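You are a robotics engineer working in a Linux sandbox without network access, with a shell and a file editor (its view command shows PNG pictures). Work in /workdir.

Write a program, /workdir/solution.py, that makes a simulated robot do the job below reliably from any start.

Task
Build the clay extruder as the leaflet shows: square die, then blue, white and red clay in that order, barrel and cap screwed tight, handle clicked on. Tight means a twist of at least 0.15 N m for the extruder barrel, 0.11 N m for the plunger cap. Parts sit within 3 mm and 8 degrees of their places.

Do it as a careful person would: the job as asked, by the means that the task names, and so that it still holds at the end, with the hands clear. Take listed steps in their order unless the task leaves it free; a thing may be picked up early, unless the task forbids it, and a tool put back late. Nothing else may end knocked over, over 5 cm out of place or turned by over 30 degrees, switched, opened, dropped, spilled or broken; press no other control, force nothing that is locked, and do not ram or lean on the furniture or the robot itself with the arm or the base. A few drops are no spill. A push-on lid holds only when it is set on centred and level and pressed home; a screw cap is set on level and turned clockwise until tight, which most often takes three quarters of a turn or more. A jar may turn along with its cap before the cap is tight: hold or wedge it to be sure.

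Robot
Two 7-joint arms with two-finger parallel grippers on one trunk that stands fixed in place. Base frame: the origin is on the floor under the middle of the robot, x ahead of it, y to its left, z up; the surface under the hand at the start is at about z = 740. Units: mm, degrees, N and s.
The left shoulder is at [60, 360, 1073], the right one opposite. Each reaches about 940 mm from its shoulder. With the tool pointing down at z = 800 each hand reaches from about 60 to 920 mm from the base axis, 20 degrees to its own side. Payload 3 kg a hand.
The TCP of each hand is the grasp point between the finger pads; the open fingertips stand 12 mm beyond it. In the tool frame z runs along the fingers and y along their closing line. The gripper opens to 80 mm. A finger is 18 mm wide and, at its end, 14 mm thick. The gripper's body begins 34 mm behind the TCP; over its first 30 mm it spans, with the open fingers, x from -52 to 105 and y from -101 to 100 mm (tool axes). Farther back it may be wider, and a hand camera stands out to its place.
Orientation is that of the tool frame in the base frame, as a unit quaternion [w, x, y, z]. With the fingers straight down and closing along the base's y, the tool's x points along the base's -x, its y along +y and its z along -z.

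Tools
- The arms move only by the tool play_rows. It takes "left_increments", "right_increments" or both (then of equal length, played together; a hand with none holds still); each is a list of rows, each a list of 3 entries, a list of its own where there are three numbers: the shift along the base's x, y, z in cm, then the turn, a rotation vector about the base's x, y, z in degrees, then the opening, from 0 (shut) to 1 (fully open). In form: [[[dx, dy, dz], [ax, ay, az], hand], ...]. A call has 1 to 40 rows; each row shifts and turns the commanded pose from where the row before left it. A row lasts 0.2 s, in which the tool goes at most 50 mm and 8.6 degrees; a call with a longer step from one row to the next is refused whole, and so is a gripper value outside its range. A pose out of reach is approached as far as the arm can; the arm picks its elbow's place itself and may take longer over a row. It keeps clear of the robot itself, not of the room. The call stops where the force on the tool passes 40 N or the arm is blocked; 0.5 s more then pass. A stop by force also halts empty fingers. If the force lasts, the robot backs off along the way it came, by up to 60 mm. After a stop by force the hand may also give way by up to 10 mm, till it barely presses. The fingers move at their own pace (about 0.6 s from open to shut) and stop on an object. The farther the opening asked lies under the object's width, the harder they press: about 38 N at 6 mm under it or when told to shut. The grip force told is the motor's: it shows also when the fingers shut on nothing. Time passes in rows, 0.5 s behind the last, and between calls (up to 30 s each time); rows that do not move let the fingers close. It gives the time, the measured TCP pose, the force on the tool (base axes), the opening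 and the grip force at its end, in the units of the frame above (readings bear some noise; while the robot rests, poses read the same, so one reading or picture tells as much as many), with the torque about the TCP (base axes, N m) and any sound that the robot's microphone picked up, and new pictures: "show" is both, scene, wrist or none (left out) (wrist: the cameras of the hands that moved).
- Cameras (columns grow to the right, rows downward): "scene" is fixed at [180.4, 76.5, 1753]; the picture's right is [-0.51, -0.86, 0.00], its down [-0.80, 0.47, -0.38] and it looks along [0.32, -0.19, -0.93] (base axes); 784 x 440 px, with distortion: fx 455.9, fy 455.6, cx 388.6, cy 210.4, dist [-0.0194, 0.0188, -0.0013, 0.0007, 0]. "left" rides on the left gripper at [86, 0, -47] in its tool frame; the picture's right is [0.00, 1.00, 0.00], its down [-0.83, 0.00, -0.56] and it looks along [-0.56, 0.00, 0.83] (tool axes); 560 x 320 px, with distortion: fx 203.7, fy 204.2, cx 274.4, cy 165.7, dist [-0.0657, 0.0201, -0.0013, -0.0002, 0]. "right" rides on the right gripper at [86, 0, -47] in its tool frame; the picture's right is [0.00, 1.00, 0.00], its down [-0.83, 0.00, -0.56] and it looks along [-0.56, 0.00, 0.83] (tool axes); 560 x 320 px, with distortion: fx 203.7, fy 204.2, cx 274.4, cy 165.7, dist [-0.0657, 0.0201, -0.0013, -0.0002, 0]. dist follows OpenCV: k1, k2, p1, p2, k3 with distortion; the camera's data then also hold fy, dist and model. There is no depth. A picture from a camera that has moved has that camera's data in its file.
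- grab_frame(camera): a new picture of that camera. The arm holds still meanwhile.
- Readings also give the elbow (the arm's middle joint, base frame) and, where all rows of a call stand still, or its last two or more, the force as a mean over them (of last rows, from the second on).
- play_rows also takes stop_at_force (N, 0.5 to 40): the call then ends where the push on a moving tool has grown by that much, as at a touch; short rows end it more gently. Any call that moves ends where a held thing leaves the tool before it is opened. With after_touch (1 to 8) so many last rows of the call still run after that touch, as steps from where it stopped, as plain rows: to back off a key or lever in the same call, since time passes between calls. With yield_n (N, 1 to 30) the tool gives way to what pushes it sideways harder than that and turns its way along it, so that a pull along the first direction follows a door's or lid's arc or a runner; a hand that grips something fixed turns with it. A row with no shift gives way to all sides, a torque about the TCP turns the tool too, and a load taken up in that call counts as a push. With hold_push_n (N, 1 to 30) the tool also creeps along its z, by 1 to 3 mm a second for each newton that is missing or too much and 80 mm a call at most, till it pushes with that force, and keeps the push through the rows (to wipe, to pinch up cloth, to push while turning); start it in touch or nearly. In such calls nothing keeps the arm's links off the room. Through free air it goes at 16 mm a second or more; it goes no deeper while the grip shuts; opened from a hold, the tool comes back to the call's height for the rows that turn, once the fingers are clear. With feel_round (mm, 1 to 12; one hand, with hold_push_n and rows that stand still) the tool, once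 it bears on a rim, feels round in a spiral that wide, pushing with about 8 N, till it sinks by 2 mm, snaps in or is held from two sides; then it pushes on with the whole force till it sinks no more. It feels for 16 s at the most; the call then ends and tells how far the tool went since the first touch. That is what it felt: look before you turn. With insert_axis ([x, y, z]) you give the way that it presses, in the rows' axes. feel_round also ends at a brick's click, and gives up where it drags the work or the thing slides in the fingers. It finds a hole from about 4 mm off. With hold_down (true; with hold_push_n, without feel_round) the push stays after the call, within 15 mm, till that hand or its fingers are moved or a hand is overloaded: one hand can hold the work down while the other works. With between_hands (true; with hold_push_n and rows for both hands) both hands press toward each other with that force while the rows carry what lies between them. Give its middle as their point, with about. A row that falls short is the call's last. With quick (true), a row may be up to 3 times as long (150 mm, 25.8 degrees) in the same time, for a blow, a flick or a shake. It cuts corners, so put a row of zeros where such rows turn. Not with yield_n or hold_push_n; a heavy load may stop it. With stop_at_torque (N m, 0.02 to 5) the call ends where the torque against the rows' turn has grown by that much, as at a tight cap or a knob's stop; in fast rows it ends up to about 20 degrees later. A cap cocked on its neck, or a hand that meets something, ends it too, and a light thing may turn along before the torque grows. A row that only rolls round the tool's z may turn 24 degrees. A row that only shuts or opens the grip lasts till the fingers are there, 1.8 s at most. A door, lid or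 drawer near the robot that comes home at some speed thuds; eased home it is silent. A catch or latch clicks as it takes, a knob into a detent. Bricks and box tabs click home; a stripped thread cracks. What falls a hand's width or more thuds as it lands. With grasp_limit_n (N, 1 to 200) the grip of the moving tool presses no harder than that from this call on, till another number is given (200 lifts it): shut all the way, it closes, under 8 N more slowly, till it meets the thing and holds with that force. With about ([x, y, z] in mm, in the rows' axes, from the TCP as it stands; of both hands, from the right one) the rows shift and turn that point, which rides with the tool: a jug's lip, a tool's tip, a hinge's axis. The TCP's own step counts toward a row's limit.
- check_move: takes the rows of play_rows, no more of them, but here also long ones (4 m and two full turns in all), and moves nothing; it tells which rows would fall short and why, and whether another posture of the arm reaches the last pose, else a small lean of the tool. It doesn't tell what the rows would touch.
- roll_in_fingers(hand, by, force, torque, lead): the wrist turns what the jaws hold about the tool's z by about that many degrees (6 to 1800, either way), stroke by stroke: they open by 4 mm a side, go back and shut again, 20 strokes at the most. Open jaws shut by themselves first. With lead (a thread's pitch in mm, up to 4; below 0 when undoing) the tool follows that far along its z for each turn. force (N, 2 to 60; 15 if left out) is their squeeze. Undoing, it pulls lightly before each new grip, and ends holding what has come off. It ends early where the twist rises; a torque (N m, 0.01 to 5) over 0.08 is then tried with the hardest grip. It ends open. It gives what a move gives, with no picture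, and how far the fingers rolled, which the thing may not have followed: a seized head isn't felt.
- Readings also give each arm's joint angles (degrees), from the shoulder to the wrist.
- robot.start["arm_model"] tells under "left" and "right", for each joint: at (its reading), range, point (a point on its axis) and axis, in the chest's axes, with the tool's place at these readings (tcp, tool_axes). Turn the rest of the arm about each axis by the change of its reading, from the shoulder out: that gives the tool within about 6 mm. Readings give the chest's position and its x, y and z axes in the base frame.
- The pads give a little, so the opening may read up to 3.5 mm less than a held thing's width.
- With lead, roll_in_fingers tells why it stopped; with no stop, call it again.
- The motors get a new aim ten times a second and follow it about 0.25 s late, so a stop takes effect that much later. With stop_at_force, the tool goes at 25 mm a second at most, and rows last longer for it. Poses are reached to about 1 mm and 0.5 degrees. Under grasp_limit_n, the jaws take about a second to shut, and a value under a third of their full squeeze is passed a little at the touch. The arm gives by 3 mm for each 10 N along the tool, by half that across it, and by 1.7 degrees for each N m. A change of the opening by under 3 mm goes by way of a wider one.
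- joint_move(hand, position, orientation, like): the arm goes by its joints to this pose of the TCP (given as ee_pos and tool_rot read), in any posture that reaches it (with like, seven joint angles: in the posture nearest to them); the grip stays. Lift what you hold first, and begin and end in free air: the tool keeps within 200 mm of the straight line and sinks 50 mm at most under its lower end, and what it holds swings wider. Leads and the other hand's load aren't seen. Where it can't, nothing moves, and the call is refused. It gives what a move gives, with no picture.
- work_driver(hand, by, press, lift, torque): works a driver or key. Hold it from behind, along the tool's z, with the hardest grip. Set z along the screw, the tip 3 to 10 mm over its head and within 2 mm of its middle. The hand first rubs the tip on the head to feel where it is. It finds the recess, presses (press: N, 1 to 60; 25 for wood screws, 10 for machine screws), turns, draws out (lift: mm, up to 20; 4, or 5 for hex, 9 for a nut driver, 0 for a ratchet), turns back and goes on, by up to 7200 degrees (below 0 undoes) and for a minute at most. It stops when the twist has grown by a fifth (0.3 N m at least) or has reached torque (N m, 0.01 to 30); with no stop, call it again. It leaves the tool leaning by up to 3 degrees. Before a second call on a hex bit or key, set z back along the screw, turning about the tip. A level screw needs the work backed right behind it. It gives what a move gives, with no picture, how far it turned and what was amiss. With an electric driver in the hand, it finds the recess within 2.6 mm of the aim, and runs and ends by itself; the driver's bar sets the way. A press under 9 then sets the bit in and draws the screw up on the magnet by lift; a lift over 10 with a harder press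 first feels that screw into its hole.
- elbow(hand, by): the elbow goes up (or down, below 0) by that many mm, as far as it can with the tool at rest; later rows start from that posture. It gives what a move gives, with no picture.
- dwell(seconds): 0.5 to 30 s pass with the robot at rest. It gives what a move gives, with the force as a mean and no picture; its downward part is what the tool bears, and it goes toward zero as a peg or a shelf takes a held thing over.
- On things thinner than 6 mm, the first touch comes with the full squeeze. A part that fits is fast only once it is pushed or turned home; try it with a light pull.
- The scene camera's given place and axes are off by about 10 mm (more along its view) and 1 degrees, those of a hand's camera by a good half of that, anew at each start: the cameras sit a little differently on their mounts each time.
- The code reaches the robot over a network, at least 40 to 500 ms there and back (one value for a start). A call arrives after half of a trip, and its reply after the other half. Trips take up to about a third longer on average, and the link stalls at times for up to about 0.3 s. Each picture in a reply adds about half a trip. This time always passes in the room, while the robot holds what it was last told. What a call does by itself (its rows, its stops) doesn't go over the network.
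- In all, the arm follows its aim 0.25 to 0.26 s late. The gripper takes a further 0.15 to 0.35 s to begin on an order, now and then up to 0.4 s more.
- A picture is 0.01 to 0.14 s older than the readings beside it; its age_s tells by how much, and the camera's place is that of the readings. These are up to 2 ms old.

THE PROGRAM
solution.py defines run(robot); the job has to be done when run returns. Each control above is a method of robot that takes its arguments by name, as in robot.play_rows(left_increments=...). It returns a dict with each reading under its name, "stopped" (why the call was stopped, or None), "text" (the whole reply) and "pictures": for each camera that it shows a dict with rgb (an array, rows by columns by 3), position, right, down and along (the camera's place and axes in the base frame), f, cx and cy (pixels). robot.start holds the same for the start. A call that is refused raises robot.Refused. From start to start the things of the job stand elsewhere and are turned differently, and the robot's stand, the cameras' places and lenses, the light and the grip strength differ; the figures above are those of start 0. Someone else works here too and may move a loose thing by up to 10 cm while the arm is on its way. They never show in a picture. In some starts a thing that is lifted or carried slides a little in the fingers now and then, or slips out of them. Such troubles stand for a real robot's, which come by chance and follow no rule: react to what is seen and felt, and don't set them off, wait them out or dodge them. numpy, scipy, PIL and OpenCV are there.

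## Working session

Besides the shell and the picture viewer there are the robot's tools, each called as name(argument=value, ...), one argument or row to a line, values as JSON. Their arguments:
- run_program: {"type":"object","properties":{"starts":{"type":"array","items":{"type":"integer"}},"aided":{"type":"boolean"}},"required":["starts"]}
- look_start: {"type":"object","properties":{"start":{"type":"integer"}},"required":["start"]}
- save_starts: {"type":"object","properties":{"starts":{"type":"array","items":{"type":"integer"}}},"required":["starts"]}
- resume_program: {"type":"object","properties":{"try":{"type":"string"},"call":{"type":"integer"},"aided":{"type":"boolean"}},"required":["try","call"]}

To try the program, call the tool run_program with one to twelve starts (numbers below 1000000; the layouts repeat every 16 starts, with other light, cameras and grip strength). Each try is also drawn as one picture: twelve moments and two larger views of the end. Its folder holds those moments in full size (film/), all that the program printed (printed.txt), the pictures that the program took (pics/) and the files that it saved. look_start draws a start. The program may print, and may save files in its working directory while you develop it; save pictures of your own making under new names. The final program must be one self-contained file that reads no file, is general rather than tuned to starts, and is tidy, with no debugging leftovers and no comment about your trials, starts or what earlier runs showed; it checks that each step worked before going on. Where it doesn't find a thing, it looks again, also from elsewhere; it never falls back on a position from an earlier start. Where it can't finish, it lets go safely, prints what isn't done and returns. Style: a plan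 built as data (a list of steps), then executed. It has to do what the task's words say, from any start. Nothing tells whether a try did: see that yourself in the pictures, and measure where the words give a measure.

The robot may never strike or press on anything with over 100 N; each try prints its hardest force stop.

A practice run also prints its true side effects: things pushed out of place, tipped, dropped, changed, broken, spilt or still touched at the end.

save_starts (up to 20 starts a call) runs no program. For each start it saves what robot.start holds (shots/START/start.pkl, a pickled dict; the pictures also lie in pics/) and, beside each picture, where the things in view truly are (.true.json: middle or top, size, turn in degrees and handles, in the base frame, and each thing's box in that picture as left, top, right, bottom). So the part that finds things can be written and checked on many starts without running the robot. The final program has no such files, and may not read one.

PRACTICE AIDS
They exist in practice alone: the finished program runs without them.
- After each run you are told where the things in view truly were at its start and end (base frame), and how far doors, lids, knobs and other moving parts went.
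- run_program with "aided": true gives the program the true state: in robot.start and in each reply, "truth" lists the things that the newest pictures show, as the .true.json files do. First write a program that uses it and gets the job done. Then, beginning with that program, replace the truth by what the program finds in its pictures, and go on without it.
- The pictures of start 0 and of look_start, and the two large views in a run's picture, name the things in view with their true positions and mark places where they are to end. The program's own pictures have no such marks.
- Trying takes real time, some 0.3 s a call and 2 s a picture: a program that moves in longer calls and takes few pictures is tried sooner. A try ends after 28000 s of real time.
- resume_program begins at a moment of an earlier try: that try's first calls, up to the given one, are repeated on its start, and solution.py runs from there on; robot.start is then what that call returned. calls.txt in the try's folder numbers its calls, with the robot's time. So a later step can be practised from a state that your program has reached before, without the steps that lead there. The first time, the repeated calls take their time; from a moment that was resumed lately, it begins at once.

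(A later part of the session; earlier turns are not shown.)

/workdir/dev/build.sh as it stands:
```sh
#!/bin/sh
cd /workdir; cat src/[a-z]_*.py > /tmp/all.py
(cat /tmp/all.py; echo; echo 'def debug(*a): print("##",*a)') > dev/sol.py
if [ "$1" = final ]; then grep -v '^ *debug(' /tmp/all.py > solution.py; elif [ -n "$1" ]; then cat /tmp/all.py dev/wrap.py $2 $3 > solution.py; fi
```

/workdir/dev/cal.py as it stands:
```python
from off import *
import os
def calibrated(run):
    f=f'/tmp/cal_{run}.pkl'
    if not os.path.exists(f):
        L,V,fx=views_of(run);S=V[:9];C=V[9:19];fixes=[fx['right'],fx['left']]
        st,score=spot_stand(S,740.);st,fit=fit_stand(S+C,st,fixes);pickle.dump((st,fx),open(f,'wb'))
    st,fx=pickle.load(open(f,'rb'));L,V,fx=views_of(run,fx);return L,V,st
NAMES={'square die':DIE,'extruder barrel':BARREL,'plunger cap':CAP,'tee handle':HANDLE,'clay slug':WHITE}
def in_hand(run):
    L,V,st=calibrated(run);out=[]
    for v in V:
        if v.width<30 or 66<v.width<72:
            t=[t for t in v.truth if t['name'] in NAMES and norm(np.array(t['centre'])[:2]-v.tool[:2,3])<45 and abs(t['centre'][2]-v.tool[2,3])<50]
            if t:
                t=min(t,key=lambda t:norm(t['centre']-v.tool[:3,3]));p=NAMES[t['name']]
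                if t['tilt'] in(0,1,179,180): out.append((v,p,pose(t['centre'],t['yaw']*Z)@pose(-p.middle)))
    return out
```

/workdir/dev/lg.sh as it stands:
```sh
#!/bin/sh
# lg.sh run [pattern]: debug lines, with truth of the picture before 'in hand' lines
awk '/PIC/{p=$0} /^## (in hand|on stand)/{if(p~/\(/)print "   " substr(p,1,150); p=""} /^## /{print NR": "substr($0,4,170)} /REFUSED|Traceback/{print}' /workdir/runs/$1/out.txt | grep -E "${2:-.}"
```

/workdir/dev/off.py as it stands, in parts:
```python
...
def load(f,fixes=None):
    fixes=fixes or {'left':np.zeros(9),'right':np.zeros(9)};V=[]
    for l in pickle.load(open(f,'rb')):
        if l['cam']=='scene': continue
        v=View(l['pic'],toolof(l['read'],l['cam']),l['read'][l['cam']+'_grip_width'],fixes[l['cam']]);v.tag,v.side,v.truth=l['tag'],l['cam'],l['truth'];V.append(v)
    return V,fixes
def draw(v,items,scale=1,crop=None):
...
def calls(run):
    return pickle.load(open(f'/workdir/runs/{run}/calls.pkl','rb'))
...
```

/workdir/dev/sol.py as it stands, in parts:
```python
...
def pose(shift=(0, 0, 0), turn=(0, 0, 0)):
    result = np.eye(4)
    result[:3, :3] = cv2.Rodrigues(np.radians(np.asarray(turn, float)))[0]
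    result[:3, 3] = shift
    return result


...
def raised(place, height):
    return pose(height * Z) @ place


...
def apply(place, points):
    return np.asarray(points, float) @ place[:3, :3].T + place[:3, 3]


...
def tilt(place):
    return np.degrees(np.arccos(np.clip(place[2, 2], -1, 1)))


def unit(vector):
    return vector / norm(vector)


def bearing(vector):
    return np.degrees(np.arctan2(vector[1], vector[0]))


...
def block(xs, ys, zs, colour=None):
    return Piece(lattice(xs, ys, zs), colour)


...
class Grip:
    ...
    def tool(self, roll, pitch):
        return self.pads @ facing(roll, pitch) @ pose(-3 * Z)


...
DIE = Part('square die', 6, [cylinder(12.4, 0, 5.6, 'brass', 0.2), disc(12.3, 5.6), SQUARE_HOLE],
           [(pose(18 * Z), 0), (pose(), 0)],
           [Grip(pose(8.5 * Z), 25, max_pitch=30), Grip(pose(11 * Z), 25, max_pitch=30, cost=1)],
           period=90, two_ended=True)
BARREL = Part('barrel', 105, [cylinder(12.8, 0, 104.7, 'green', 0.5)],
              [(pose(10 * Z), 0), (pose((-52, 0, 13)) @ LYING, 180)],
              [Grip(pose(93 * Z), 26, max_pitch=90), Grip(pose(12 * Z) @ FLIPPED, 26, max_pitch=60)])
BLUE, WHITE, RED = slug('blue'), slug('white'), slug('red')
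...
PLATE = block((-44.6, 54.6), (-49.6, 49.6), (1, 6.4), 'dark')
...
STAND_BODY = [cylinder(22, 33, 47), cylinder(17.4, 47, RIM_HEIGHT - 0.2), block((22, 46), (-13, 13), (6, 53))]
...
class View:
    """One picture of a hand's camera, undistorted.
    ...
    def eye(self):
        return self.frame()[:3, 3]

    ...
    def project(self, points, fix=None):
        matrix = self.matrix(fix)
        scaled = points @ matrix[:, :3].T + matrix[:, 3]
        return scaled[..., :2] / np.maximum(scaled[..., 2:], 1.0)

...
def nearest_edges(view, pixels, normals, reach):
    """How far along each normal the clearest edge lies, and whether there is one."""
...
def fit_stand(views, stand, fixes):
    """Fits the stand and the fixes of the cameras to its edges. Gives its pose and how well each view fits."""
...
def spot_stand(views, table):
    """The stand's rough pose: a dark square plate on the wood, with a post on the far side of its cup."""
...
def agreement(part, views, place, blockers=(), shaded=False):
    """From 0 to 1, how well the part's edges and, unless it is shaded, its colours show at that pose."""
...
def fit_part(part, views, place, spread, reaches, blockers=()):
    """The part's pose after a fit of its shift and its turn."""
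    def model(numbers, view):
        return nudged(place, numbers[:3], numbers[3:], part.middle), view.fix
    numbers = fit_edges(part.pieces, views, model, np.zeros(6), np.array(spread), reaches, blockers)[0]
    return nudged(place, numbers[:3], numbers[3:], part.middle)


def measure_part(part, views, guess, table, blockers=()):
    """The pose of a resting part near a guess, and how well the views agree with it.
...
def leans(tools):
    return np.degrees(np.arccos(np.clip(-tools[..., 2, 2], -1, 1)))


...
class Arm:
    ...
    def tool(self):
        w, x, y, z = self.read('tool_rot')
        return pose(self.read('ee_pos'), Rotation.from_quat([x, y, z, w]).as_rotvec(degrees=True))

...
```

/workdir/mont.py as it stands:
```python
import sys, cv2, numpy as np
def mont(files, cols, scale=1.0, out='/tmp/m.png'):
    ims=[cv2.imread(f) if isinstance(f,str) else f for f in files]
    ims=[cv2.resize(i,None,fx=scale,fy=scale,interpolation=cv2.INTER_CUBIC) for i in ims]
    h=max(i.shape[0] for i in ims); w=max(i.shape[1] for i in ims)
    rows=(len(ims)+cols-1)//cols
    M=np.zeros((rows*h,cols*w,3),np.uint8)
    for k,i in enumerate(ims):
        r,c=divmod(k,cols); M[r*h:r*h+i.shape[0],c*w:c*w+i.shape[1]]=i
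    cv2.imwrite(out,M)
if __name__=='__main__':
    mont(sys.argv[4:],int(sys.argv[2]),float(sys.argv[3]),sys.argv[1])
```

View /tmp/m.png

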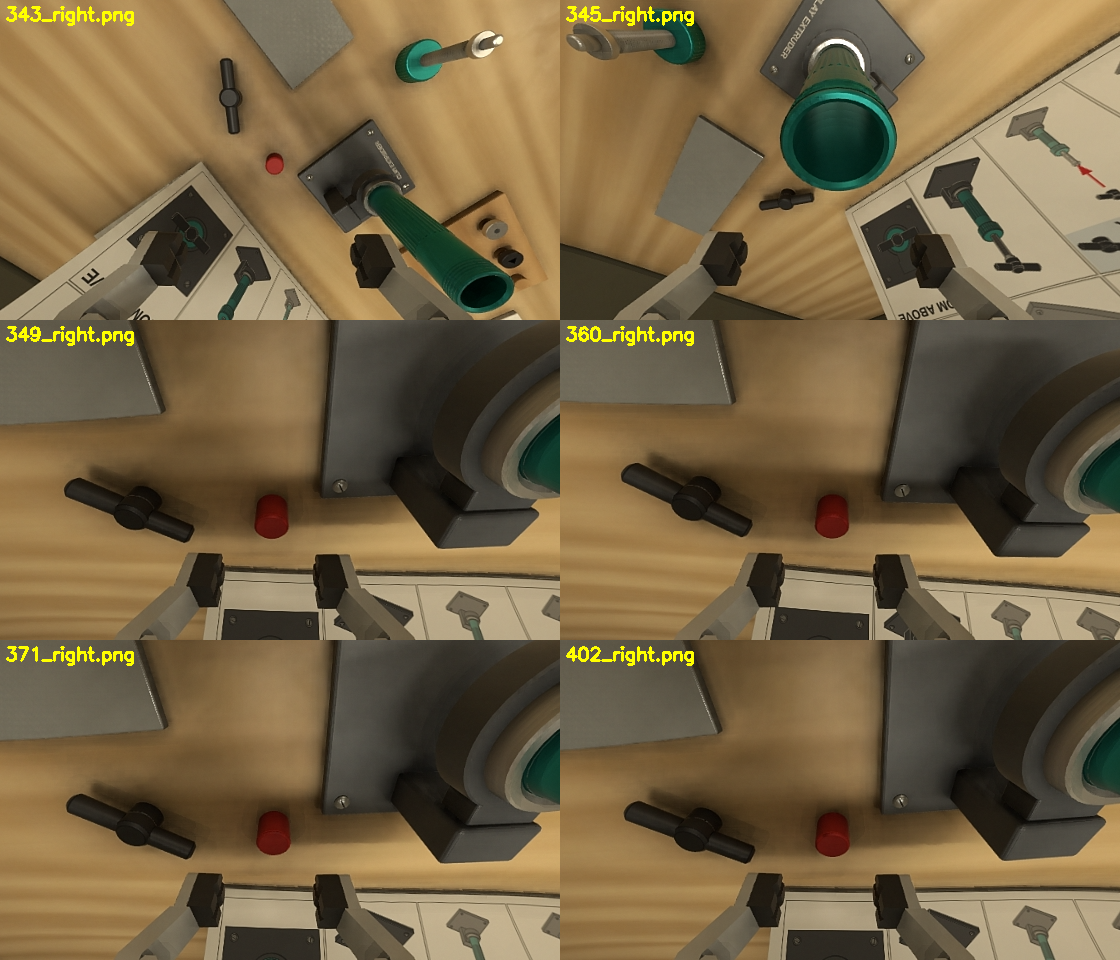

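```bash
cd /workdir/dev; cat > pics.py <<'E'
from off import *
import glob,json,os
MOUNT=np.eye(4);MOUNT[:3]=np.transpose([[0,1,0],unit(np.array([-.829,0,-.559])),unit(np.array([-.559,0,.829])),[86,0,-47]])
def pic_views(run,openings={}):
    fx={'left':np.zeros(9),'right':np.zeros(9)};V=[]
    for f in sorted(glob.glob(f'/workdir/runs/{run}/pics/*.png')):
        n,c=os.path.basename(f)[:-4].split('_')
        if c=='scene' or int(n)==0: continue
        p=json.load(open(f[:-4]+'.json'));p['rgb']=cv2.imread(f)[...,::-1]
        C=np.eye(4);C[:3]=np.transpose([p[k] for k in('right','down','along','position')]);C[:3,:3]=Rotation.from_matrix(C[:3,:3]).as_matrix()
        v=View(p,C@inv(MOUNT),openings.get(int(n),80),fx[c]);v.n,v.side=int(n),c;V.append(v)
    return V,fx
def cal_pics(run,openings={}):
    V,fx=pic_views(run,openings);f=f'/tmp/calp_{run}.pkl'
    if not os.path.exists(f):
        st,score=spot_stand(V[:9],740.);st,fit=fit_stand(V[:19],st,[fx['right'],fx['left']]);pickle.dump((st,fx),open(f,'wb'))
    st,g=pickle.load(open(f,'rb'))
    for k in g: fx[k][:]=g[k]
    return {v.n:v for v in V},st
E
cat > t3.py <<'E'
from pics import *
V,st=cal_pics('042_start147',{349:43,360:43,371:43,402:43});print(st[:3,3],list(V)[:21])
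B=[([PLATE]+STAND_BODY,st),(BARREL.pieces,raised(st,48))]
for z in (740,746):
  for a,b,h in((343,345,349),(354,356,360),(396,398,402)):
    q,s=measure_part(RED,[V[a],V[b]],pose((674.5,-108,z)),740,B)
    seen=fit_part(RED,[V[h]],q,(0.5,0.5,.01,.01,.01,1),(2,1.5),B)
    print(z,q[:3,3].round(1),round(tilt(q)),round(s,2),'hover',(seen-q)[:3,3].round(1),round(agreement(RED,[V[h]],seen,B,True),2),'tool',V[h].tool[:3,3].round(1),round(leans(V[h].tool)))
E
python3 t3.py
```

```text
[610.28952971 -29.61544282 740.36950115] [5, 7, 9, 12, 14, 16, 20, 23, 25, 28, 30, 33, 35, 38, 42, 44, 47, 49, 52, 56, 60]
740 [ 673.5 -109.1  746. ] 0 1.0 hover [-1.   0.9 -0. ] 0.27 tool [ 674.  -109.   793.9] 1
740 [ 673.6 -109.2  746. ] 0 0.98 hover [-1.   1.1 -0. ] 0.27 tool [ 674.2 -108.8  794.2] 0
740 [ 673.7 -109.   746. ] 0 1.0 hover [-1.   0.9 -0. ] 0.28 tool [ 675.7 -110.   793.8] 1
746 [ 673.4 -109.1  746. ] 0 1.0 hover [-1.2  0.9 -0. ] 0.28 tool [ 674.  -109.   793.9] 1
746 [ 673.6 -109.2  746. ] 0 0.99 hover [-0.9  1.1 -0. ] 0.28 tool [ 674.2 -108.8  794.2] 0
746 [ 673.7 -109.   746. ] 0 0.99 hover [-1.   0.9 -0. ] 0.27 tool [ 675.7 -110.   793.8] 1
```

```bash
cd /workdir; dev/build.sh dev
```

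```text
(no output)
```

run_program(
  starts=[145,151],
  aided=true,
)

```text
start 145: the program ran to its end; ended at 944 s after 517 calls; force stops 0; side effects: none; picture: runs/043_start145/film.png
truly, at the start (base frame, mm): square die middle [572.0, 251.0, 761.0], turned -89.0 degrees; clay slug middle [553.0, -64.0, 753.0], turned -156.0 degrees; clay slug middle [717.0, -77.0, 750.0], turned -53.0 degrees; clay slug middle [641.0, -130.0, 750.0], turned -26.0 degrees; extruder barrel middle [653.0, 166.0, 802.0], turned -89.0 degrees; plunger cap middle [569.0, 68.0, 781.0], turned -80.0 degrees; tee handle middle [677.0, -284.0, 750.0], turned 167.0 degrees; leaf rod middle [575.0, 338.0, 763.0], turned -103.0 degrees; triangle die middle [573.0, 194.0, 761.0], turned -89.0 degrees; leaf rod middle [575.0, 397.0, 763.0], turned -80.0 degrees; round die middle [574.0, 137.0, 761.0], turned -89.0 degrees; die board middle [613.0, 195.0, 755.0], turned -89.0 degrees; leaf rod middle [650.0, 397.0, 763.0], turned -91.0 degrees; filler rod middle [575.0, 456.0, 763.0], turned -97.0 degrees; filler rod middle [655.0, 456.0, 763.0], turned -90.0 degrees; clay work tile middle [615.0, 455.0, 743.0], turned -90.0 degrees
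truly, at the end (base frame, mm): extruder barrel middle [610.0, -30.0, 840.0], turned -107.0 degrees; plunger cap middle [610.0, -30.0, 925.0], turned -106.0 degrees; tee handle middle [610.0, -30.0, 967.0], turned 90.0 degrees; leaf rod middle [575.0, 397.0, 763.0], turned -80.0 degrees; leaf rod middle [575.0, 338.0, 763.0], turned -103.0 degrees; filler rod middle [575.0, 456.0, 763.0], turned -97.0 degrees; filler rod middle [575.0, 513.0, 763.0], turned -85.0 degrees; leaf rod middle [650.0, 397.0, 763.0], turned -91.0 degrees; small tile middle [575.0, -250.0, 743.0], turned -90.0 degrees; clay work tile middle [615.0, 455.0, 743.0], turned -90.0 degrees; filler rod middle [575.0, 570.0, 763.0], turned -102.0 degrees; filler rod middle [655.0, 456.0, 763.0], turned -90.0 degrees; triangle die middle [573.0, 194.0, 761.0], turned -89.0 degrees; filler rod middle [655.0, 513.0, 763.0], turned -91.0 degrees; die board middle [613.0, 195.0, 755.0], turned -89.0 degrees; round die middle [574.0, 137.0, 761.0], turned -89.0 degrees
lay the square die in the cup: the square die slipped out of the fingers
calls 517 real 685 cpu 84

start 151: the program ran to its end; ended at 829 s after 459 calls; force stops 0; side effects: none; picture: runs/043_start151/film.png
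truly, at the start (base frame, mm): square die middle [763.0, 162.0, 761.0], turned -102.0 degrees; clay slug middle [844.0, -220.0, 750.0], turned 9.0 degrees; clay slug middle [840.0, -290.0, 750.0], turned -153.0 degrees; clay slug middle [811.0, -387.0, 750.0], turned 142.0 degrees; extruder barrel middle [824.0, 61.0, 802.0], turned -102.0 degrees; plunger cap middle [862.0, -70.0, 781.0], turned 33.0 degrees; tee handle middle [668.0, -70.0, 750.0], turned 136.0 degrees; leaf rod middle [725.0, 238.0, 763.0], turned -103.0 degrees; leaf rod middle [725.0, 297.0, 763.0], turned -80.0 degrees; filler rod middle [725.0, 356.0, 763.0], turned -97.0 degrees; leaf rod middle [800.0, 297.0, 763.0], turned -91.0 degrees; filler rod middle [725.0, 413.0, 763.0], turned -85.0 degrees; triangle die middle [752.0, 106.0, 761.0], turned -102.0 degrees; filler rod middle [805.0, 356.0, 763.0], turned -90.0 degrees; clay work tile middle [765.0, 355.0, 743.0], turned -90.0 degrees; filler rod middle [725.0, 470.0, 763.0], turned -102.0 degrees
truly, at the end (base frame, mm): square die middle [760.0, -129.0, 785.0], turned -175.0 degrees; clay slug middle [760.0, -129.0, 798.0], turned 9.0 degrees; clay slug middle [760.0, -130.0, 818.0], turned -148.0 degrees; clay slug middle [760.0, -130.0, 838.0], turned 148.0 degrees; extruder barrel middle [760.0, -130.0, 840.0], turned -102.0 degrees; plunger cap middle [760.0, -130.0, 925.0], turned 14.0 degrees; tee handle middle [760.0, -130.0, 967.0], turned -90.0 degrees; filler rod middle [725.0, 413.0, 763.0], turned -85.0 degrees; filler rod middle [725.0, 356.0, 763.0], turned -97.0 degrees
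lay the square die in the cup: the square die is no longer where it was
lay the square die in the cup: the square die is no longer where it was
calls 459 real 595 cpu 78
```

```bash
cd /workdir/dev; ./lg.sh 043_start151 | head -24; grep -n "PIC.*square" ../runs/043_start151/out.txt | head -8 | cut -c1-250; cat > t4.py <<'E'
from pics import *
for run in sys.argv[1:]:
    V,fx=pic_views(run)
    G=[l.split() for l in open(f'/workdir/runs/{run}/calls.txt') if 'grab_frame' in l]
    print(run,len(V),len(G))
    for v,g in list(zip(V,G))[19:]: print(v.n,'call',g[0],g[1],v.side[0],v.tool[:3,3].round().astype(int),round(leans(v.tool)),round(bearing(-v.tool[:,0])),end=' | ')
    print()
E
python3 t4.py 042_start145 042_start151; head -5 ../runs/042_start145/calls.txt
```

```text
1: STEP find the stand and the parts
44: STEP lay the square die in the cup
51: examine square die [762.2 163.4 760.7] 0 79 0.67
56: examine square die [762.6 163.2 760.6] 0 78 0.77
57: neighbour barrel 4 0.91
61: way square die left 5.8 pitch 22 open 49.0 to [ 760. -130.  796.]
63: hover square die [-0.1  0.6  0. ] 0.24
64: TROUBLE the square die is no longer where it was
65: STEP lay the square die in the cup
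73: examine square die [762.2 163.6 760.8] 0 81 0.78
74: neighbour barrel 2 0.84
79: way square die left 7.7 pitch 22 open 39.0 to [ 760. -130.  796.]
81: hover square die [ 0.4 -0.6 -0. ] 0.1
82: TROUBLE the square die is no longer where it was
83: STEP lay the square die in the cup
91: examine square die [762.5 163.4 760.6] 0 161 0.8
92: neighbour barrel 2 0.97
97: way square die left 6.4 pitch 22 open 49.0 to [ 760. -130.  796.]
99: hover square die [-2.5 -1.1 -0. ] 0.78
   [89] PIC left [('square d', [761.0, -129.0, 822.0], -172.0, 1)]
109: in hand square die [6.7 9.3 3.2] 0.58 16
110: held square die [ 760.2 -127.5  817.8] 93
120: feed square die False 1.8 of 1.8 [-0.2 -0.6]
128: hole 0.97 [array([-0.6,  0. ,  5. ]), array([-0.6,  0. ,  5.1]), array([-0.6,  0.1, 92.9])]
4:[3] PIC right [('square d', [763.0, 162.0, 761.0], -102.0, 0), ('clay slu', [844.0, -220.0, 750.0], 9.0, 0), ('clay slu', [840.0, -290.0, 750.0], -153.0, 0), ('clay slu', [811.0, -387.0, 750.0], 142.0, 0), ('extruder', [824.0, 61.0, 802.0], -102.0,
108:[89] PIC left [('square d', [761.0, -129.0, 822.0], -172.0, 1)]
127:[105] PIC right [('square d', [760.0, -129.0, 785.0], -175.0, 0)]
042_start145 71 71
56 call 45 104.3 l [580 250 897] 17 10 | 60 call 48 108.6 l [548 275 854] 15 -50 | 66 call 53 117.0 l [571 253 792] 1 -63 | 77 call 62 130.4 l [609 -32 833] 0 -60 | 90 call 73 146.9 r [538  -9 862] 17 160 | 95 call 77 161.8 l [663 176 920] 17 50 | 98 call 79 165.2 l [639 180 919] 0 -50 | 101 call 82 170.9 l [653 166 882] 0 -115 | 112 call 92 183.3 l [609 -29 915] 0 -120 | 128 call 106 201.5 r [590 -67 941] 15 70 | 131 call 108 206.7 r [555   6 927] 30 -30 | 224 call 191 374.8 r [590 -66 941] 15 70 | 227 call 193 380.0 r [555   7 927] 30 -30 | 229 call 195 384.4 r [554 -52 888] 17 50 | 231 call 197 387.6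 r [528 -44 884] 0 -30 | 236 call 202 399.5 l [548 -61 796] 16 161 | 245 call 210 410.7 l [609 -30 940] 7 165 | 261 call 225 430.6 r [560 -17 917] 34 160 | 265 call 229 436.6 r [722 -65 822] 0 30 | 269 call 233 442.0 r [713 -68 845] 0 -50 | 274 call 237 448.1 r [721 -67 821] 0 30 | 278 call 241 454.5 r [714 -67 822] 15 -50 | 283 call 246 469.3 l [581  82 889] 17 50 | 286 call 248 472.5 l [558  78 889] 0 -50 | 291 call 253 482.6 r [716 -78 789] 0 10 | 299 call 261 494.1 r [610 -29 938] 0 15 | 318 call 279 518.4 r [560 -18 917] 34 160 | 321 call 282 523.7 r [ 673 -132  816] 17 -10 | 324 call 284 526.4 r [ 645 -160  816] 17 -90 | 327 call 287 536.7 l [581  82 889] 17 50 | 329 call 289 540.0 l [559  79 889] 0 -50 | 336 call 295 554.4 r [ 672 -130  816] 17 -10 | 340 call 299 560.5 r [ 636 -117  821] 0 90 | 344 call 303 570.3 l [581  83 889] 17 50 | 346 call 305 573.6 l [558  79 890] 0 -50 | 350 call 309 581.4 l [ 638 -130  787] 7 -123 | 359 call 317 592.3 l [609 -30 939] 8 -120 | 382 call 339 617.6 r [561 -17 917] 34 160 | 386 call 343 627.2 l [580  82 889] 17 50 | 388 call 345 630.5 l [558  79 890] 0 -50 | 393 call 350 640.2 r [567  69 852] 0 72 | 403 call 359 652.5 r [609 -30 976] 0 75 | 413 call 369 664.5 r [ 602  -35 1024] 0 70 | 415 call 371 669.2 r [ 611  -22 1024] 0 -70 | 511 call 462 848.5 r [ 602  -35 1024] 0 70 | 513 call 464 853.2 r [ 611  -22 1023] 0 -70 | 529 call 480 885.4 r [ 691 -257  814] 17 50 | 531 call 482 888.8 r [ 687 -288  822] 0 -50 | 535 call 485 897.5 r [ 676 -283  787] 0 167 | 543 call 493 909.9 r [ 608  -30 1011] 1 91 | 558 call 508 927.8 r [ 612  -18 1041] 0 50 | 560 call 510 931.5 r [ 620  -35 1041] 0 -50 | 
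042_start151 68 68
55 call 45 100.0 l [728 159 896] 0 10 | 59 call 48 104.1 l [754 177 837] 15 -50 | 65 call 53 113.2 l [763 165 792] 22 50 | 81 call 64 130.9 l [ 757 -128  835] 22 149 | 94 call 75 147.3 r [ 695 -128  831] 17 180 | 98 call 78 157.7 r [796  25 891] 15 50 | 100 call 80 160.7 r [779  66 891] 15 -10 | 105 call 84 171.1 l [823  61 883] 23 -50 | 115 call 93 182.8 l [ 759 -130  917] 23 -30 | 133 call 109 205.0 l [560 -70 861] 22 148 | 145 call 119 218.8 r [565 -62 890] 17 50 | 147 call 121 222.3 r [543 -55 888] 0 -50 | 150 call 124 229.6 r [555 -69 872] 0 100 | 160 call 133 241.3 r [ 760 -131  918] 1 105 | 170 call 142 251.3 r [ 746 -173  930] 15 70 | 172 call 144 256.2 r [701 -99 916] 30 -30 | 253 call 217 409.4 r [ 746 -173  930] 15 70 | 256 call 219 414.3 r [702 -99 915] 30 -30 | 260 call 223 422.5 r [ 840 -231  811] 15 70 | 264 call 227 429.4 r [ 842 -241  809] 17 -90 | 270 call 232 437.1 r [ 843 -220  788] 8 -12 | 278 call 240 447.0 r [ 758 -130  939] 8 -15 | 293 call 254 464.3 r [ 724 -115  912] 34 160 | 296 call 257 468.1 r [ 844 -287  813] 0 50 | 298 call 259 472.2 r [ 838 -311  808] 17 -90 | 302 call 263 481.3 r [849 -67 870] 17 170 | 307 call 267 489.1 r [806 -41 886] 16 -30 | 312 call 272 498.0 r [ 839 -290  787] 8 -47 | 320 call 280 507.8 r [ 759 -129  939] 7 -45 | 335 call 294 533.4 r [ 723 -116  912] 34 160 | 338 call 297 537.4 r [ 819 -367  809] 17 70 | 340 call 299 541.0 r [ 813 -392  812] 0 -50 | 344 call 302 550.3 r [ 811 -389  787] 0 171 | 352 call 310 559.5 r [ 760 -130  940] 1 165 | 366 call 323 574.5 r [ 723 -116  913] 34 160 | 369 call 326 578.1 r [850 -67 870] 17 170 | 373 call 330 585.8 r [806 -40 886] 15 -30 | 377 call 334 591.1 r [860 -70 850] 23 -3 | 385 call 342 602.4 r [ 758 -130  975] 23 -15 | 398 call 354 620.4 r [ 738 -159 1007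] 15 50 | 400 call 356 624.5 r [ 735 -103 1006] 15 -50 | 478 call 430 778.5 r [ 737 -159 1007] 15 50 | 480 call 432 782.6 r [ 735 -104 1007] 15 -50 | 495 call 446 811.5 r [671 -49 808] 17 90 | 499 call 450 818.2 r [659 -64 835] 0 -50 | 502 call 453 822.1 r [667 -70 787] 15 -44 | 510 call 461 836.2 r [ 759 -131 1009] 15 90 | 526 call 476 852.5 r [ 764 -128 1031] 0 50 | 528 call 478 856.0 r [ 761 -135 1030] 0 -50 | 
1 1.2 s play_rows
2 4.5 s joint_move
3 5.9 s joint_move
4 6.1 s grab_frame
5 7.9 s joint_move
```

```bash
cd /workdir/dev; sed -n 286,297p ../runs/042_start145/calls.txt | tr '\n' ';'; echo; sed -n 92,110p ../runs/042_start151/calls.txt | tr '\n' ';'; cat > t5.py <<'E'
from cal import *
L,V,st=calibrated('043_start151');print(st[:3,3],V[0].fix.round(2),V[8].fix.round(2))
ims=[]
for v in V[19:30]: print(v.n,v.side,v.width,v.tool[:3,3].round(1))
for v in V[19:29]:
    ims.append(draw(v,[(DIE.pieces,pose((762.5,163.4,758),79*Z))],3,240))
cv2.imwrite('/tmp/m.png',np.vstack([np.hstack(ims[:5]),np.hstack(ims[5:])]))
E
python3 t5.py
```

```text
286 536.6 s joint_move;287 536.7 s grab_frame;288 539.9 s joint_move;289 540.0 s grab_frame;290 543.9 s play_rows;291 545.6 s joint_move;292 547.5 s play_rows;293 550.3 s joint_move;294 554.2 s joint_move;295 554.4 s grab_frame;296 556.0 s play_rows;297 559.0 s joint_move;
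92 182.5 s play_rows;93 182.8 s grab_frame;94 184.4 s play_rows;95 185.4 s play_rows;96 186.6 s play_rows;97 187.3 s play_rows;98 188.1 s play_rows;99 188.9 s play_rows;100 189.7 s play_rows;101 190.5 s play_rows;102 191.3 s play_rows;103 192.3 s play_rows;104 195.4 s play_rows;105 196.8 s play_rows;106 198.2 s play_rows;107 203.2 s joint_move;108 204.9 s play_rows;109 205.0 s grab_frame;110 206.6 s play_rows;[ 759.82714371 -129.69210521  740.06835316] [ 1.35  7.67 -8.2  -0.44 -0.21 -0.14 -0.42 -0.44 -1.25] [-3.08 -2.65 11.91 -0.31 -1.04 -0.08 -0.45 -0.31 -0.35]
45 left 80.0 [728.5 159.  896.7]
48 left 80.0 [755.7 178.1 837.7]
50 left 80.0 [753.9 178.  837. ]
52 left 80.0 [788.6 227.2 883. ]
56 left 48.9 [763.4 164.8 791.8]
60 left 80.1 [768.8 167.2 901.1]
63 left 80.1 [754.9 177.9 837.9]
68 left 39.1 [762.  164.  791.8]
72 left 80.2 [767.8 167.5 901. ]
75 left 80.2 [754.9 178.8 837.4]
80 left 49.0 [761.5 163.7 791. ]
```

View /tmp/m.png

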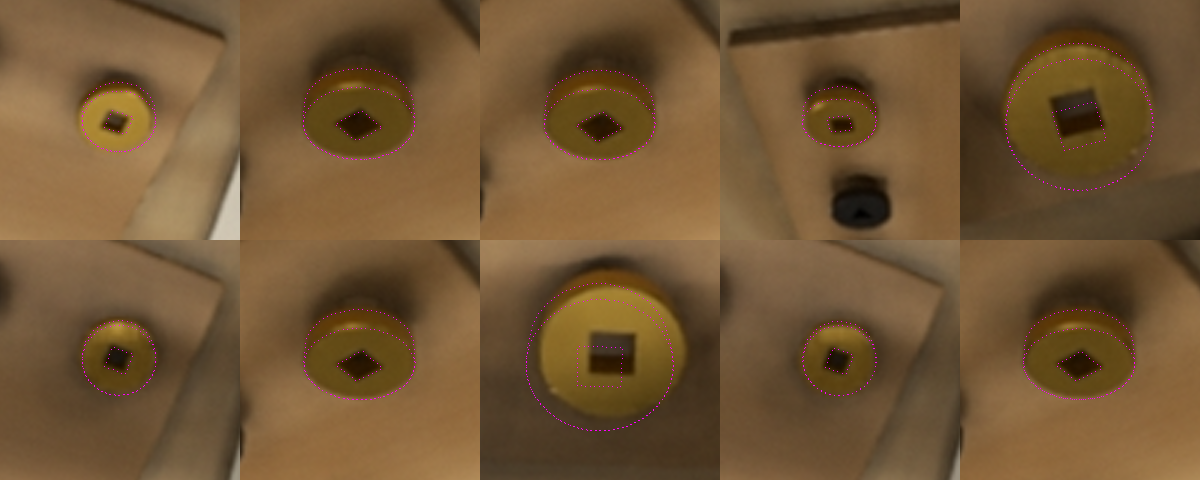

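```bash
cd /workdir/dev; cat > t6.py <<'E'
from cal import *
ims=[]
for run,k in (('032_start98',1),('036_start112',4),('043_start151',7)):
    L,V,st=calibrated(run);v=V[k];row=[]
    for s in (-1,1):
        pad=block((-9,9),(s*40,s*54),(-6,12))
        row.append(draw(v,[([pad],v.tool)],5,400))
    ims.append(np.vstack(row));print(run,v.side,v.width,v.fix.round(2))
cv2.imwrite('/tmp/m.png',np.clip(np.hstack(ims)*1.5,0,255).astype('u1'))
E
python3 t6.py
```

```text
032_start98 right 80.0 [-3.21 -4.36 11.38 -0.97 -0.18 -0.14  0.08 -0.09 -0.52]
036_start112 right 80.1 [-2.04 -5.33 -0.57 -0.14 -0.09  0.63  0.2   0.03 -0.81]
043_start151 left 80.0 [-3.08 -2.65 11.91 -0.31 -1.04 -0.08 -0.45 -0.31 -0.35]
```

View /tmp/m.png

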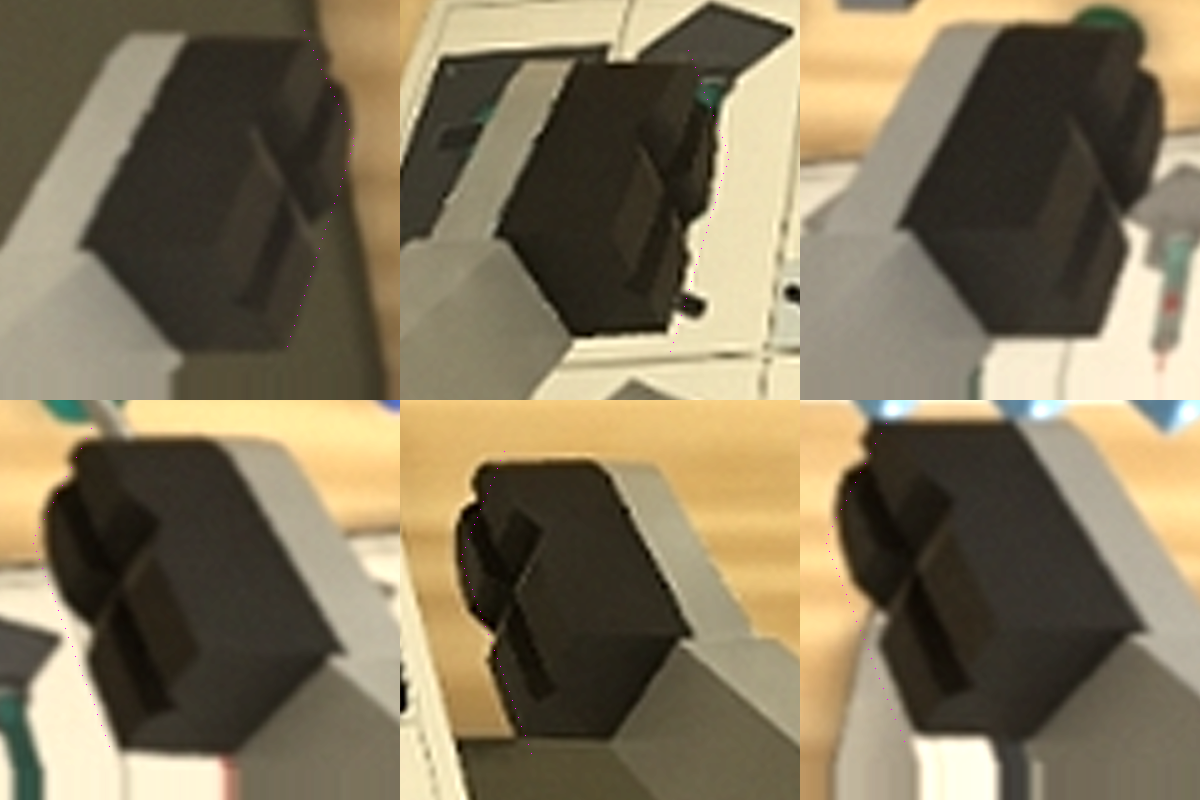

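```bash
cd /workdir/dev; cat > pads.py <<'E'
from cal import *
import glob,copy
RUNS=sorted(os.path.basename(os.path.dirname(f)) for f in glob.glob('/workdir/runs/0[34]*/calls.pkl') if os.path.basename(os.path.dirname(f))[:3] in('032','036','040','043'))
def lines(g,w):
    x,y1,z0,z1=g;t=np.linspace(0,1,10)[:,None];out=[]
    for s in (-1,1):
        for a,b in (((x,y1,z0+2),(x,y1,z1-2)),((x,2.5,z1),(x,y1-1.5,z1)),((x-2,y1,z0),(-3,y1,z0))):
            a,b=[np.array([p[0],s*(w/2+p[1]),p[2]]) for p in (a,b)];out.append((a+t*(b-a),np.tile(unit(b-a),(10,1))))
    return [np.vstack(c) for c in zip(*out)]
if __name__=='__main__':
    D=[]
    for run in RUNS:
        L,V,st=calibrated(run)
        for side in ('right','left'):
            W=[v for v in V[:19] if v.side==side];v=copy.copy(W[0]);v.lab=np.median([u.lab for u in W],0).astype('f4');v.width=np.mean([u.width for u in W])
            v.rgb=np.median([u.rgb for u in W],0);v.tones=v.free=None
            D.append((run,side,v))
    pickle.dump(D,open('/tmp/pads.pkl','wb'))
E
python3 pads.py; cat > t7.py <<'E'
from pads import *
D=pickle.load(open('/tmp/pads.pkl','rb'))
def meas(v,g,sh,reach):
    P,T=lines(g,v.width);px=v.project(apply(v.tool,P+sh));t=v.project(apply(v.tool,P+sh+T))-px;n=t@[[0,-1],[1,0]];n/=norm(n,axis=1)[:,None]
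    o,w=nearest_edges(v,px,n,reach);return n,(px*n).sum(1)+o,w
def err(v,g,sh,m):
    return m[2]*((v.project(apply(v.tool,lines(g,v.width)[0]+sh))*m[0]).sum(1)-m[1])
g=np.array([9,9.5,-6,12.]);S=np.zeros((len(D),3))
for reach in (6,4,2,1.5):
    M=[meas(v,g,s,reach) for (_,_,v),s in zip(D,S)]
    g=least_squares(lambda g:np.concatenate([err(v,g,0*s,m) for (_,_,v),s,m in zip(D,S,M)]+[[(g[0]-9)*3]]),g,loss='soft_l1').x
    S=np.array([least_squares(lambda s:err(v,g,s,m),s,loss='soft_l1',f_scale=.3).x for (_,_,v),s,m in zip(D,S,M)])
print(g.round(2))
for (r,side,v),s,m in zip(D,S,M): print(r[9:],side[0],'in camera axes',(s@(inv(v.tool)@v.given)[:3,:3]).round(1),'rms',np.std(err(v,g,s,m)).round(2),'fix',v.fix.round(1))
E
python3 t7.py
```

```text
[ 8.6   8.99 -3.29 11.03]
100 r in camera axes [-0.4  0.4  0.4] rms 0.18 fix [ 0.6 -2.1 -3.  -0.2 -0.3 -0.1 -0.5 -0.3 -0.8]
100 l in camera axes [-0.2  1.1  0. ] rms 0.28 fix [ 0.9  1.4 -3.7 -0.1  0.3 -0.4 -0.4 -0.3 -0.7]
101 r in camera axes [ 0.3 -1.1  0.8] rms 0.3 fix [ 2.4  1.4 10.7 -0.  -0.  -0.2 -0.5  0.3 -2.2]
101 l in camera axes [-0.6 -0.4 -0. ] rms 0.3 fix [ 0.6 -0.3 -7.4 -0.4  0.9 -0.6 -0.4 -0.   0.1]
103 r in camera axes [ 0.4 -0.2 -1.2] rms 0.28 fix [ 3.9  2.  12.5 -0.4  0.9  0.   0.   0.7 -0.2]
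103 l in camera axes [ 0.2 -0.3 -0.5] rms 0.2 fix [-1.1  0.2  0.3 -0.  -0.2 -0.4 -0.  -0.1 -0.4]
105 r in camera axes [-0.9  0.1 -1. ] rms 0.29 fix [-0.3  0.6 14.1 -0.4  0.3 -0.1  0.2 -0.2 -0.3]
105 l in camera axes [ 0.5 -0.   0.2] rms 0.15 fix [-2.3 -2.3 -0.7  0.1 -0.3  0.2 -0.6  0.3 -0.3]
107 r in camera axes [ 0.6 -0.4  0.6] rms 0.25 fix [-1.1 -2.3 -0.3 -0.1 -0.1 -0.5 -0.5  0.3 -1.1]
107 l in camera axes [0.  0.3 0.8] rms 0.4 fix [ 3.4  4.1 -1.8  0.5 -0.3  0.5 -0.7 -0.4 -0.7]
110 r in camera axes [-0.5  0.2  1.5] rms 0.31 fix [ 1.6  0.6 -7.6 -0.3  0.1  0.4 -0.4 -0.5 -1. ]
110 l in camera axes [-0.3 -1.1  0.6] rms 0.67 fix [ 1.2 -3.  18.9 -0.3  0.2  0.1 -0.7 -0.4 -1.1]
111 r in camera axes [-0.9 -1.3 -0.8] rms 0.26 fix [-2.6 -2.6 -6.5 -0.3  0.2  1.   0.1  0.4 -0.1]
111 l in camera axes [ 0.7  0.3 -0.9] rms 0.35 fix [ 3.4 -4.4  4.5  0.4  0.2 -0.5  0.1  0.4 -0.2]
98 r in camera axes [ 0.2 -1.2 -0.6] rms 0.5 fix [-3.2 -4.4 11.4 -1.  -0.2 -0.1  0.1 -0.1 -0.5]
98 l in camera axes [ 0.3 -0.2 -0.1] rms 0.32 fix [ 1.7 -5.   2.2 -0.  -0.1 -0.7 -0.6  0.  -0.6]
112 r in camera axes [-0.6 -0.1 -0.3] rms 0.18 fix [-2.  -5.3 -0.6 -0.1 -0.1  0.6  0.2  0.  -0.8]
112 l in camera axes [0.2 0.4 0.1] rms 0.36 fix [-0.7  1.4 -7.1 -0.3  0.4  0.4 -0.3  0.1 -0.5]
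113 r in camera axes [-0.1 -0.2  1.3] rms 0.33 fix [-3.2  4.  -1.5  0.1  0.5  0.2 -0.7 -0.3 -1.6]
113 l in camera axes [0.2 0.1 0.4] rms 0.13 fix [ 2.  -2.8  4.4  0.1 -0.6 -0.4 -0.5 -0.4 -1.2]
115 r in camera axes [-0.7 -0.5 -0.2] rms 0.18 fix [ 2.9  1.3  9.2  0.4  0.1  0.1  0.2 -0.3 -1.6]
115 l in camera axes [0.  0.5 1.1] rms 0.25 fix [-0.2 -1.  -1.1  0.  -0.2 -0.2 -1.1 -0.2 -0.9]
118 r in camera axes [-0.6 -0.9 -0.1] rms 0.27 fix [-0.3 -4.8 -3.3 -0.3 -0.2  0.3 -0.2  0.  -1.1]
118 l in camera axes [ 0.9 -0.4 -0.4] rms 0.19 fix [-0.6 -0.6 -4.2 -0.2  0.1  0.3 -0.2  0.2 -0.5]
120 r in camera axes [-0.2  0.9  0.2] rms 0.31 fix [ 7.8  0.  -2.9  0.5  0.5  0.8 -0.3 -0.1 -0.5]
120 l in camera axes [ 0.4  0.  -0.3] rms 0.15 fix [ 2.5  1.   4.8  0.2  0.2  0.5 -0.1  0.1 -0.6]
122 r in camera axes [0.1 0.7 0.2] rms 0.27 fix [-0.3 -2.   1.2  0.3  0.  -0.4 -0.3 -0.2 -0.6]
122 l in camera axes [ 0.6  0.3 -0.8] rms 0.44 fix [ 0.9 -2.3 12.3  0.2  0.   0.2 -0.2  0.3 -0.4]
124 r in camera axes [-0.5  0.2  0. ] rms 0.32 fix [-2.9  4.4 -4.3 -0.3  0.8  0.5 -0.2  0.1 -0.3]
124 l in camera axes [-0.8 -0.8 -1.7] rms 0.38 fix [ 3.2 -6.2  7.2 -0.7  0.4  0.2  0.6  0.1 -0.6]
125 r in camera axes [ 0.7 -0.   0.5] rms 0.2 fix [-0.9 -1.7  9.7  0.3 -0.1 -0.3 -0.5 -0.1 -1.8]
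125 l in camera axes [ 0.6  0.4 -0. ] rms 0.39 fix [ 6.9  1.4 -1.9 -0.1 -0.2 -0.1 -0.3 -0.4 -1.5]
131 r in camera axes [-0.8  1.2 -0.1] rms 0.22 fix [ 2.3 -2.3  2.8  0.1  0.6  0.   0.1 -0.3 -1.6]
131 l in camera axes [0.6 0.6 0.1] rms 0.25 fix [ 0.4 -0.2 -1.6 -0.1 -0.5 -0.2 -0.2 -0.3 -1.3]
142 r in camera axes [-0.7 -0.7 -0.3] rms 0.22 fix [ 1.5  1.4  8.   0.1  0.2 -0.1 -0.2 -0.5 -0.9]
142 l in camera axes [0.3 0.2 0.1] rms 0.31 fix [ 4.7  2.  -9.8 -0.1 -0.2  0.1 -0.5  0.4 -0.7]
145 r in camera axes [ 0.2 -0.1  0.3] rms 0.29 fix [-4.9 -3.4 -4.8  0.3  0.2 -0.  -0.4 -0.  -1. ]
145 l in camera axes [0.4 0.6 0.4] rms 0.14 fix [ 1.2 -3.7  7.6  0.5 -0.7  0.4 -0.9 -0.3 -1. ]
151 r in camera axes [-0.3  0.2  0.3] rms 0.54 fix [ 1.4  7.7 -8.2 -0.4 -0.2 -0.1 -0.4 -0.4 -1.2]
151 l in camera axes [ 0.7 -0.6 -0.5] rms 0.27 fix [-3.1 -2.6 11.9 -0.3 -1.  -0.1 -0.4 -0.3 -0.3]
```

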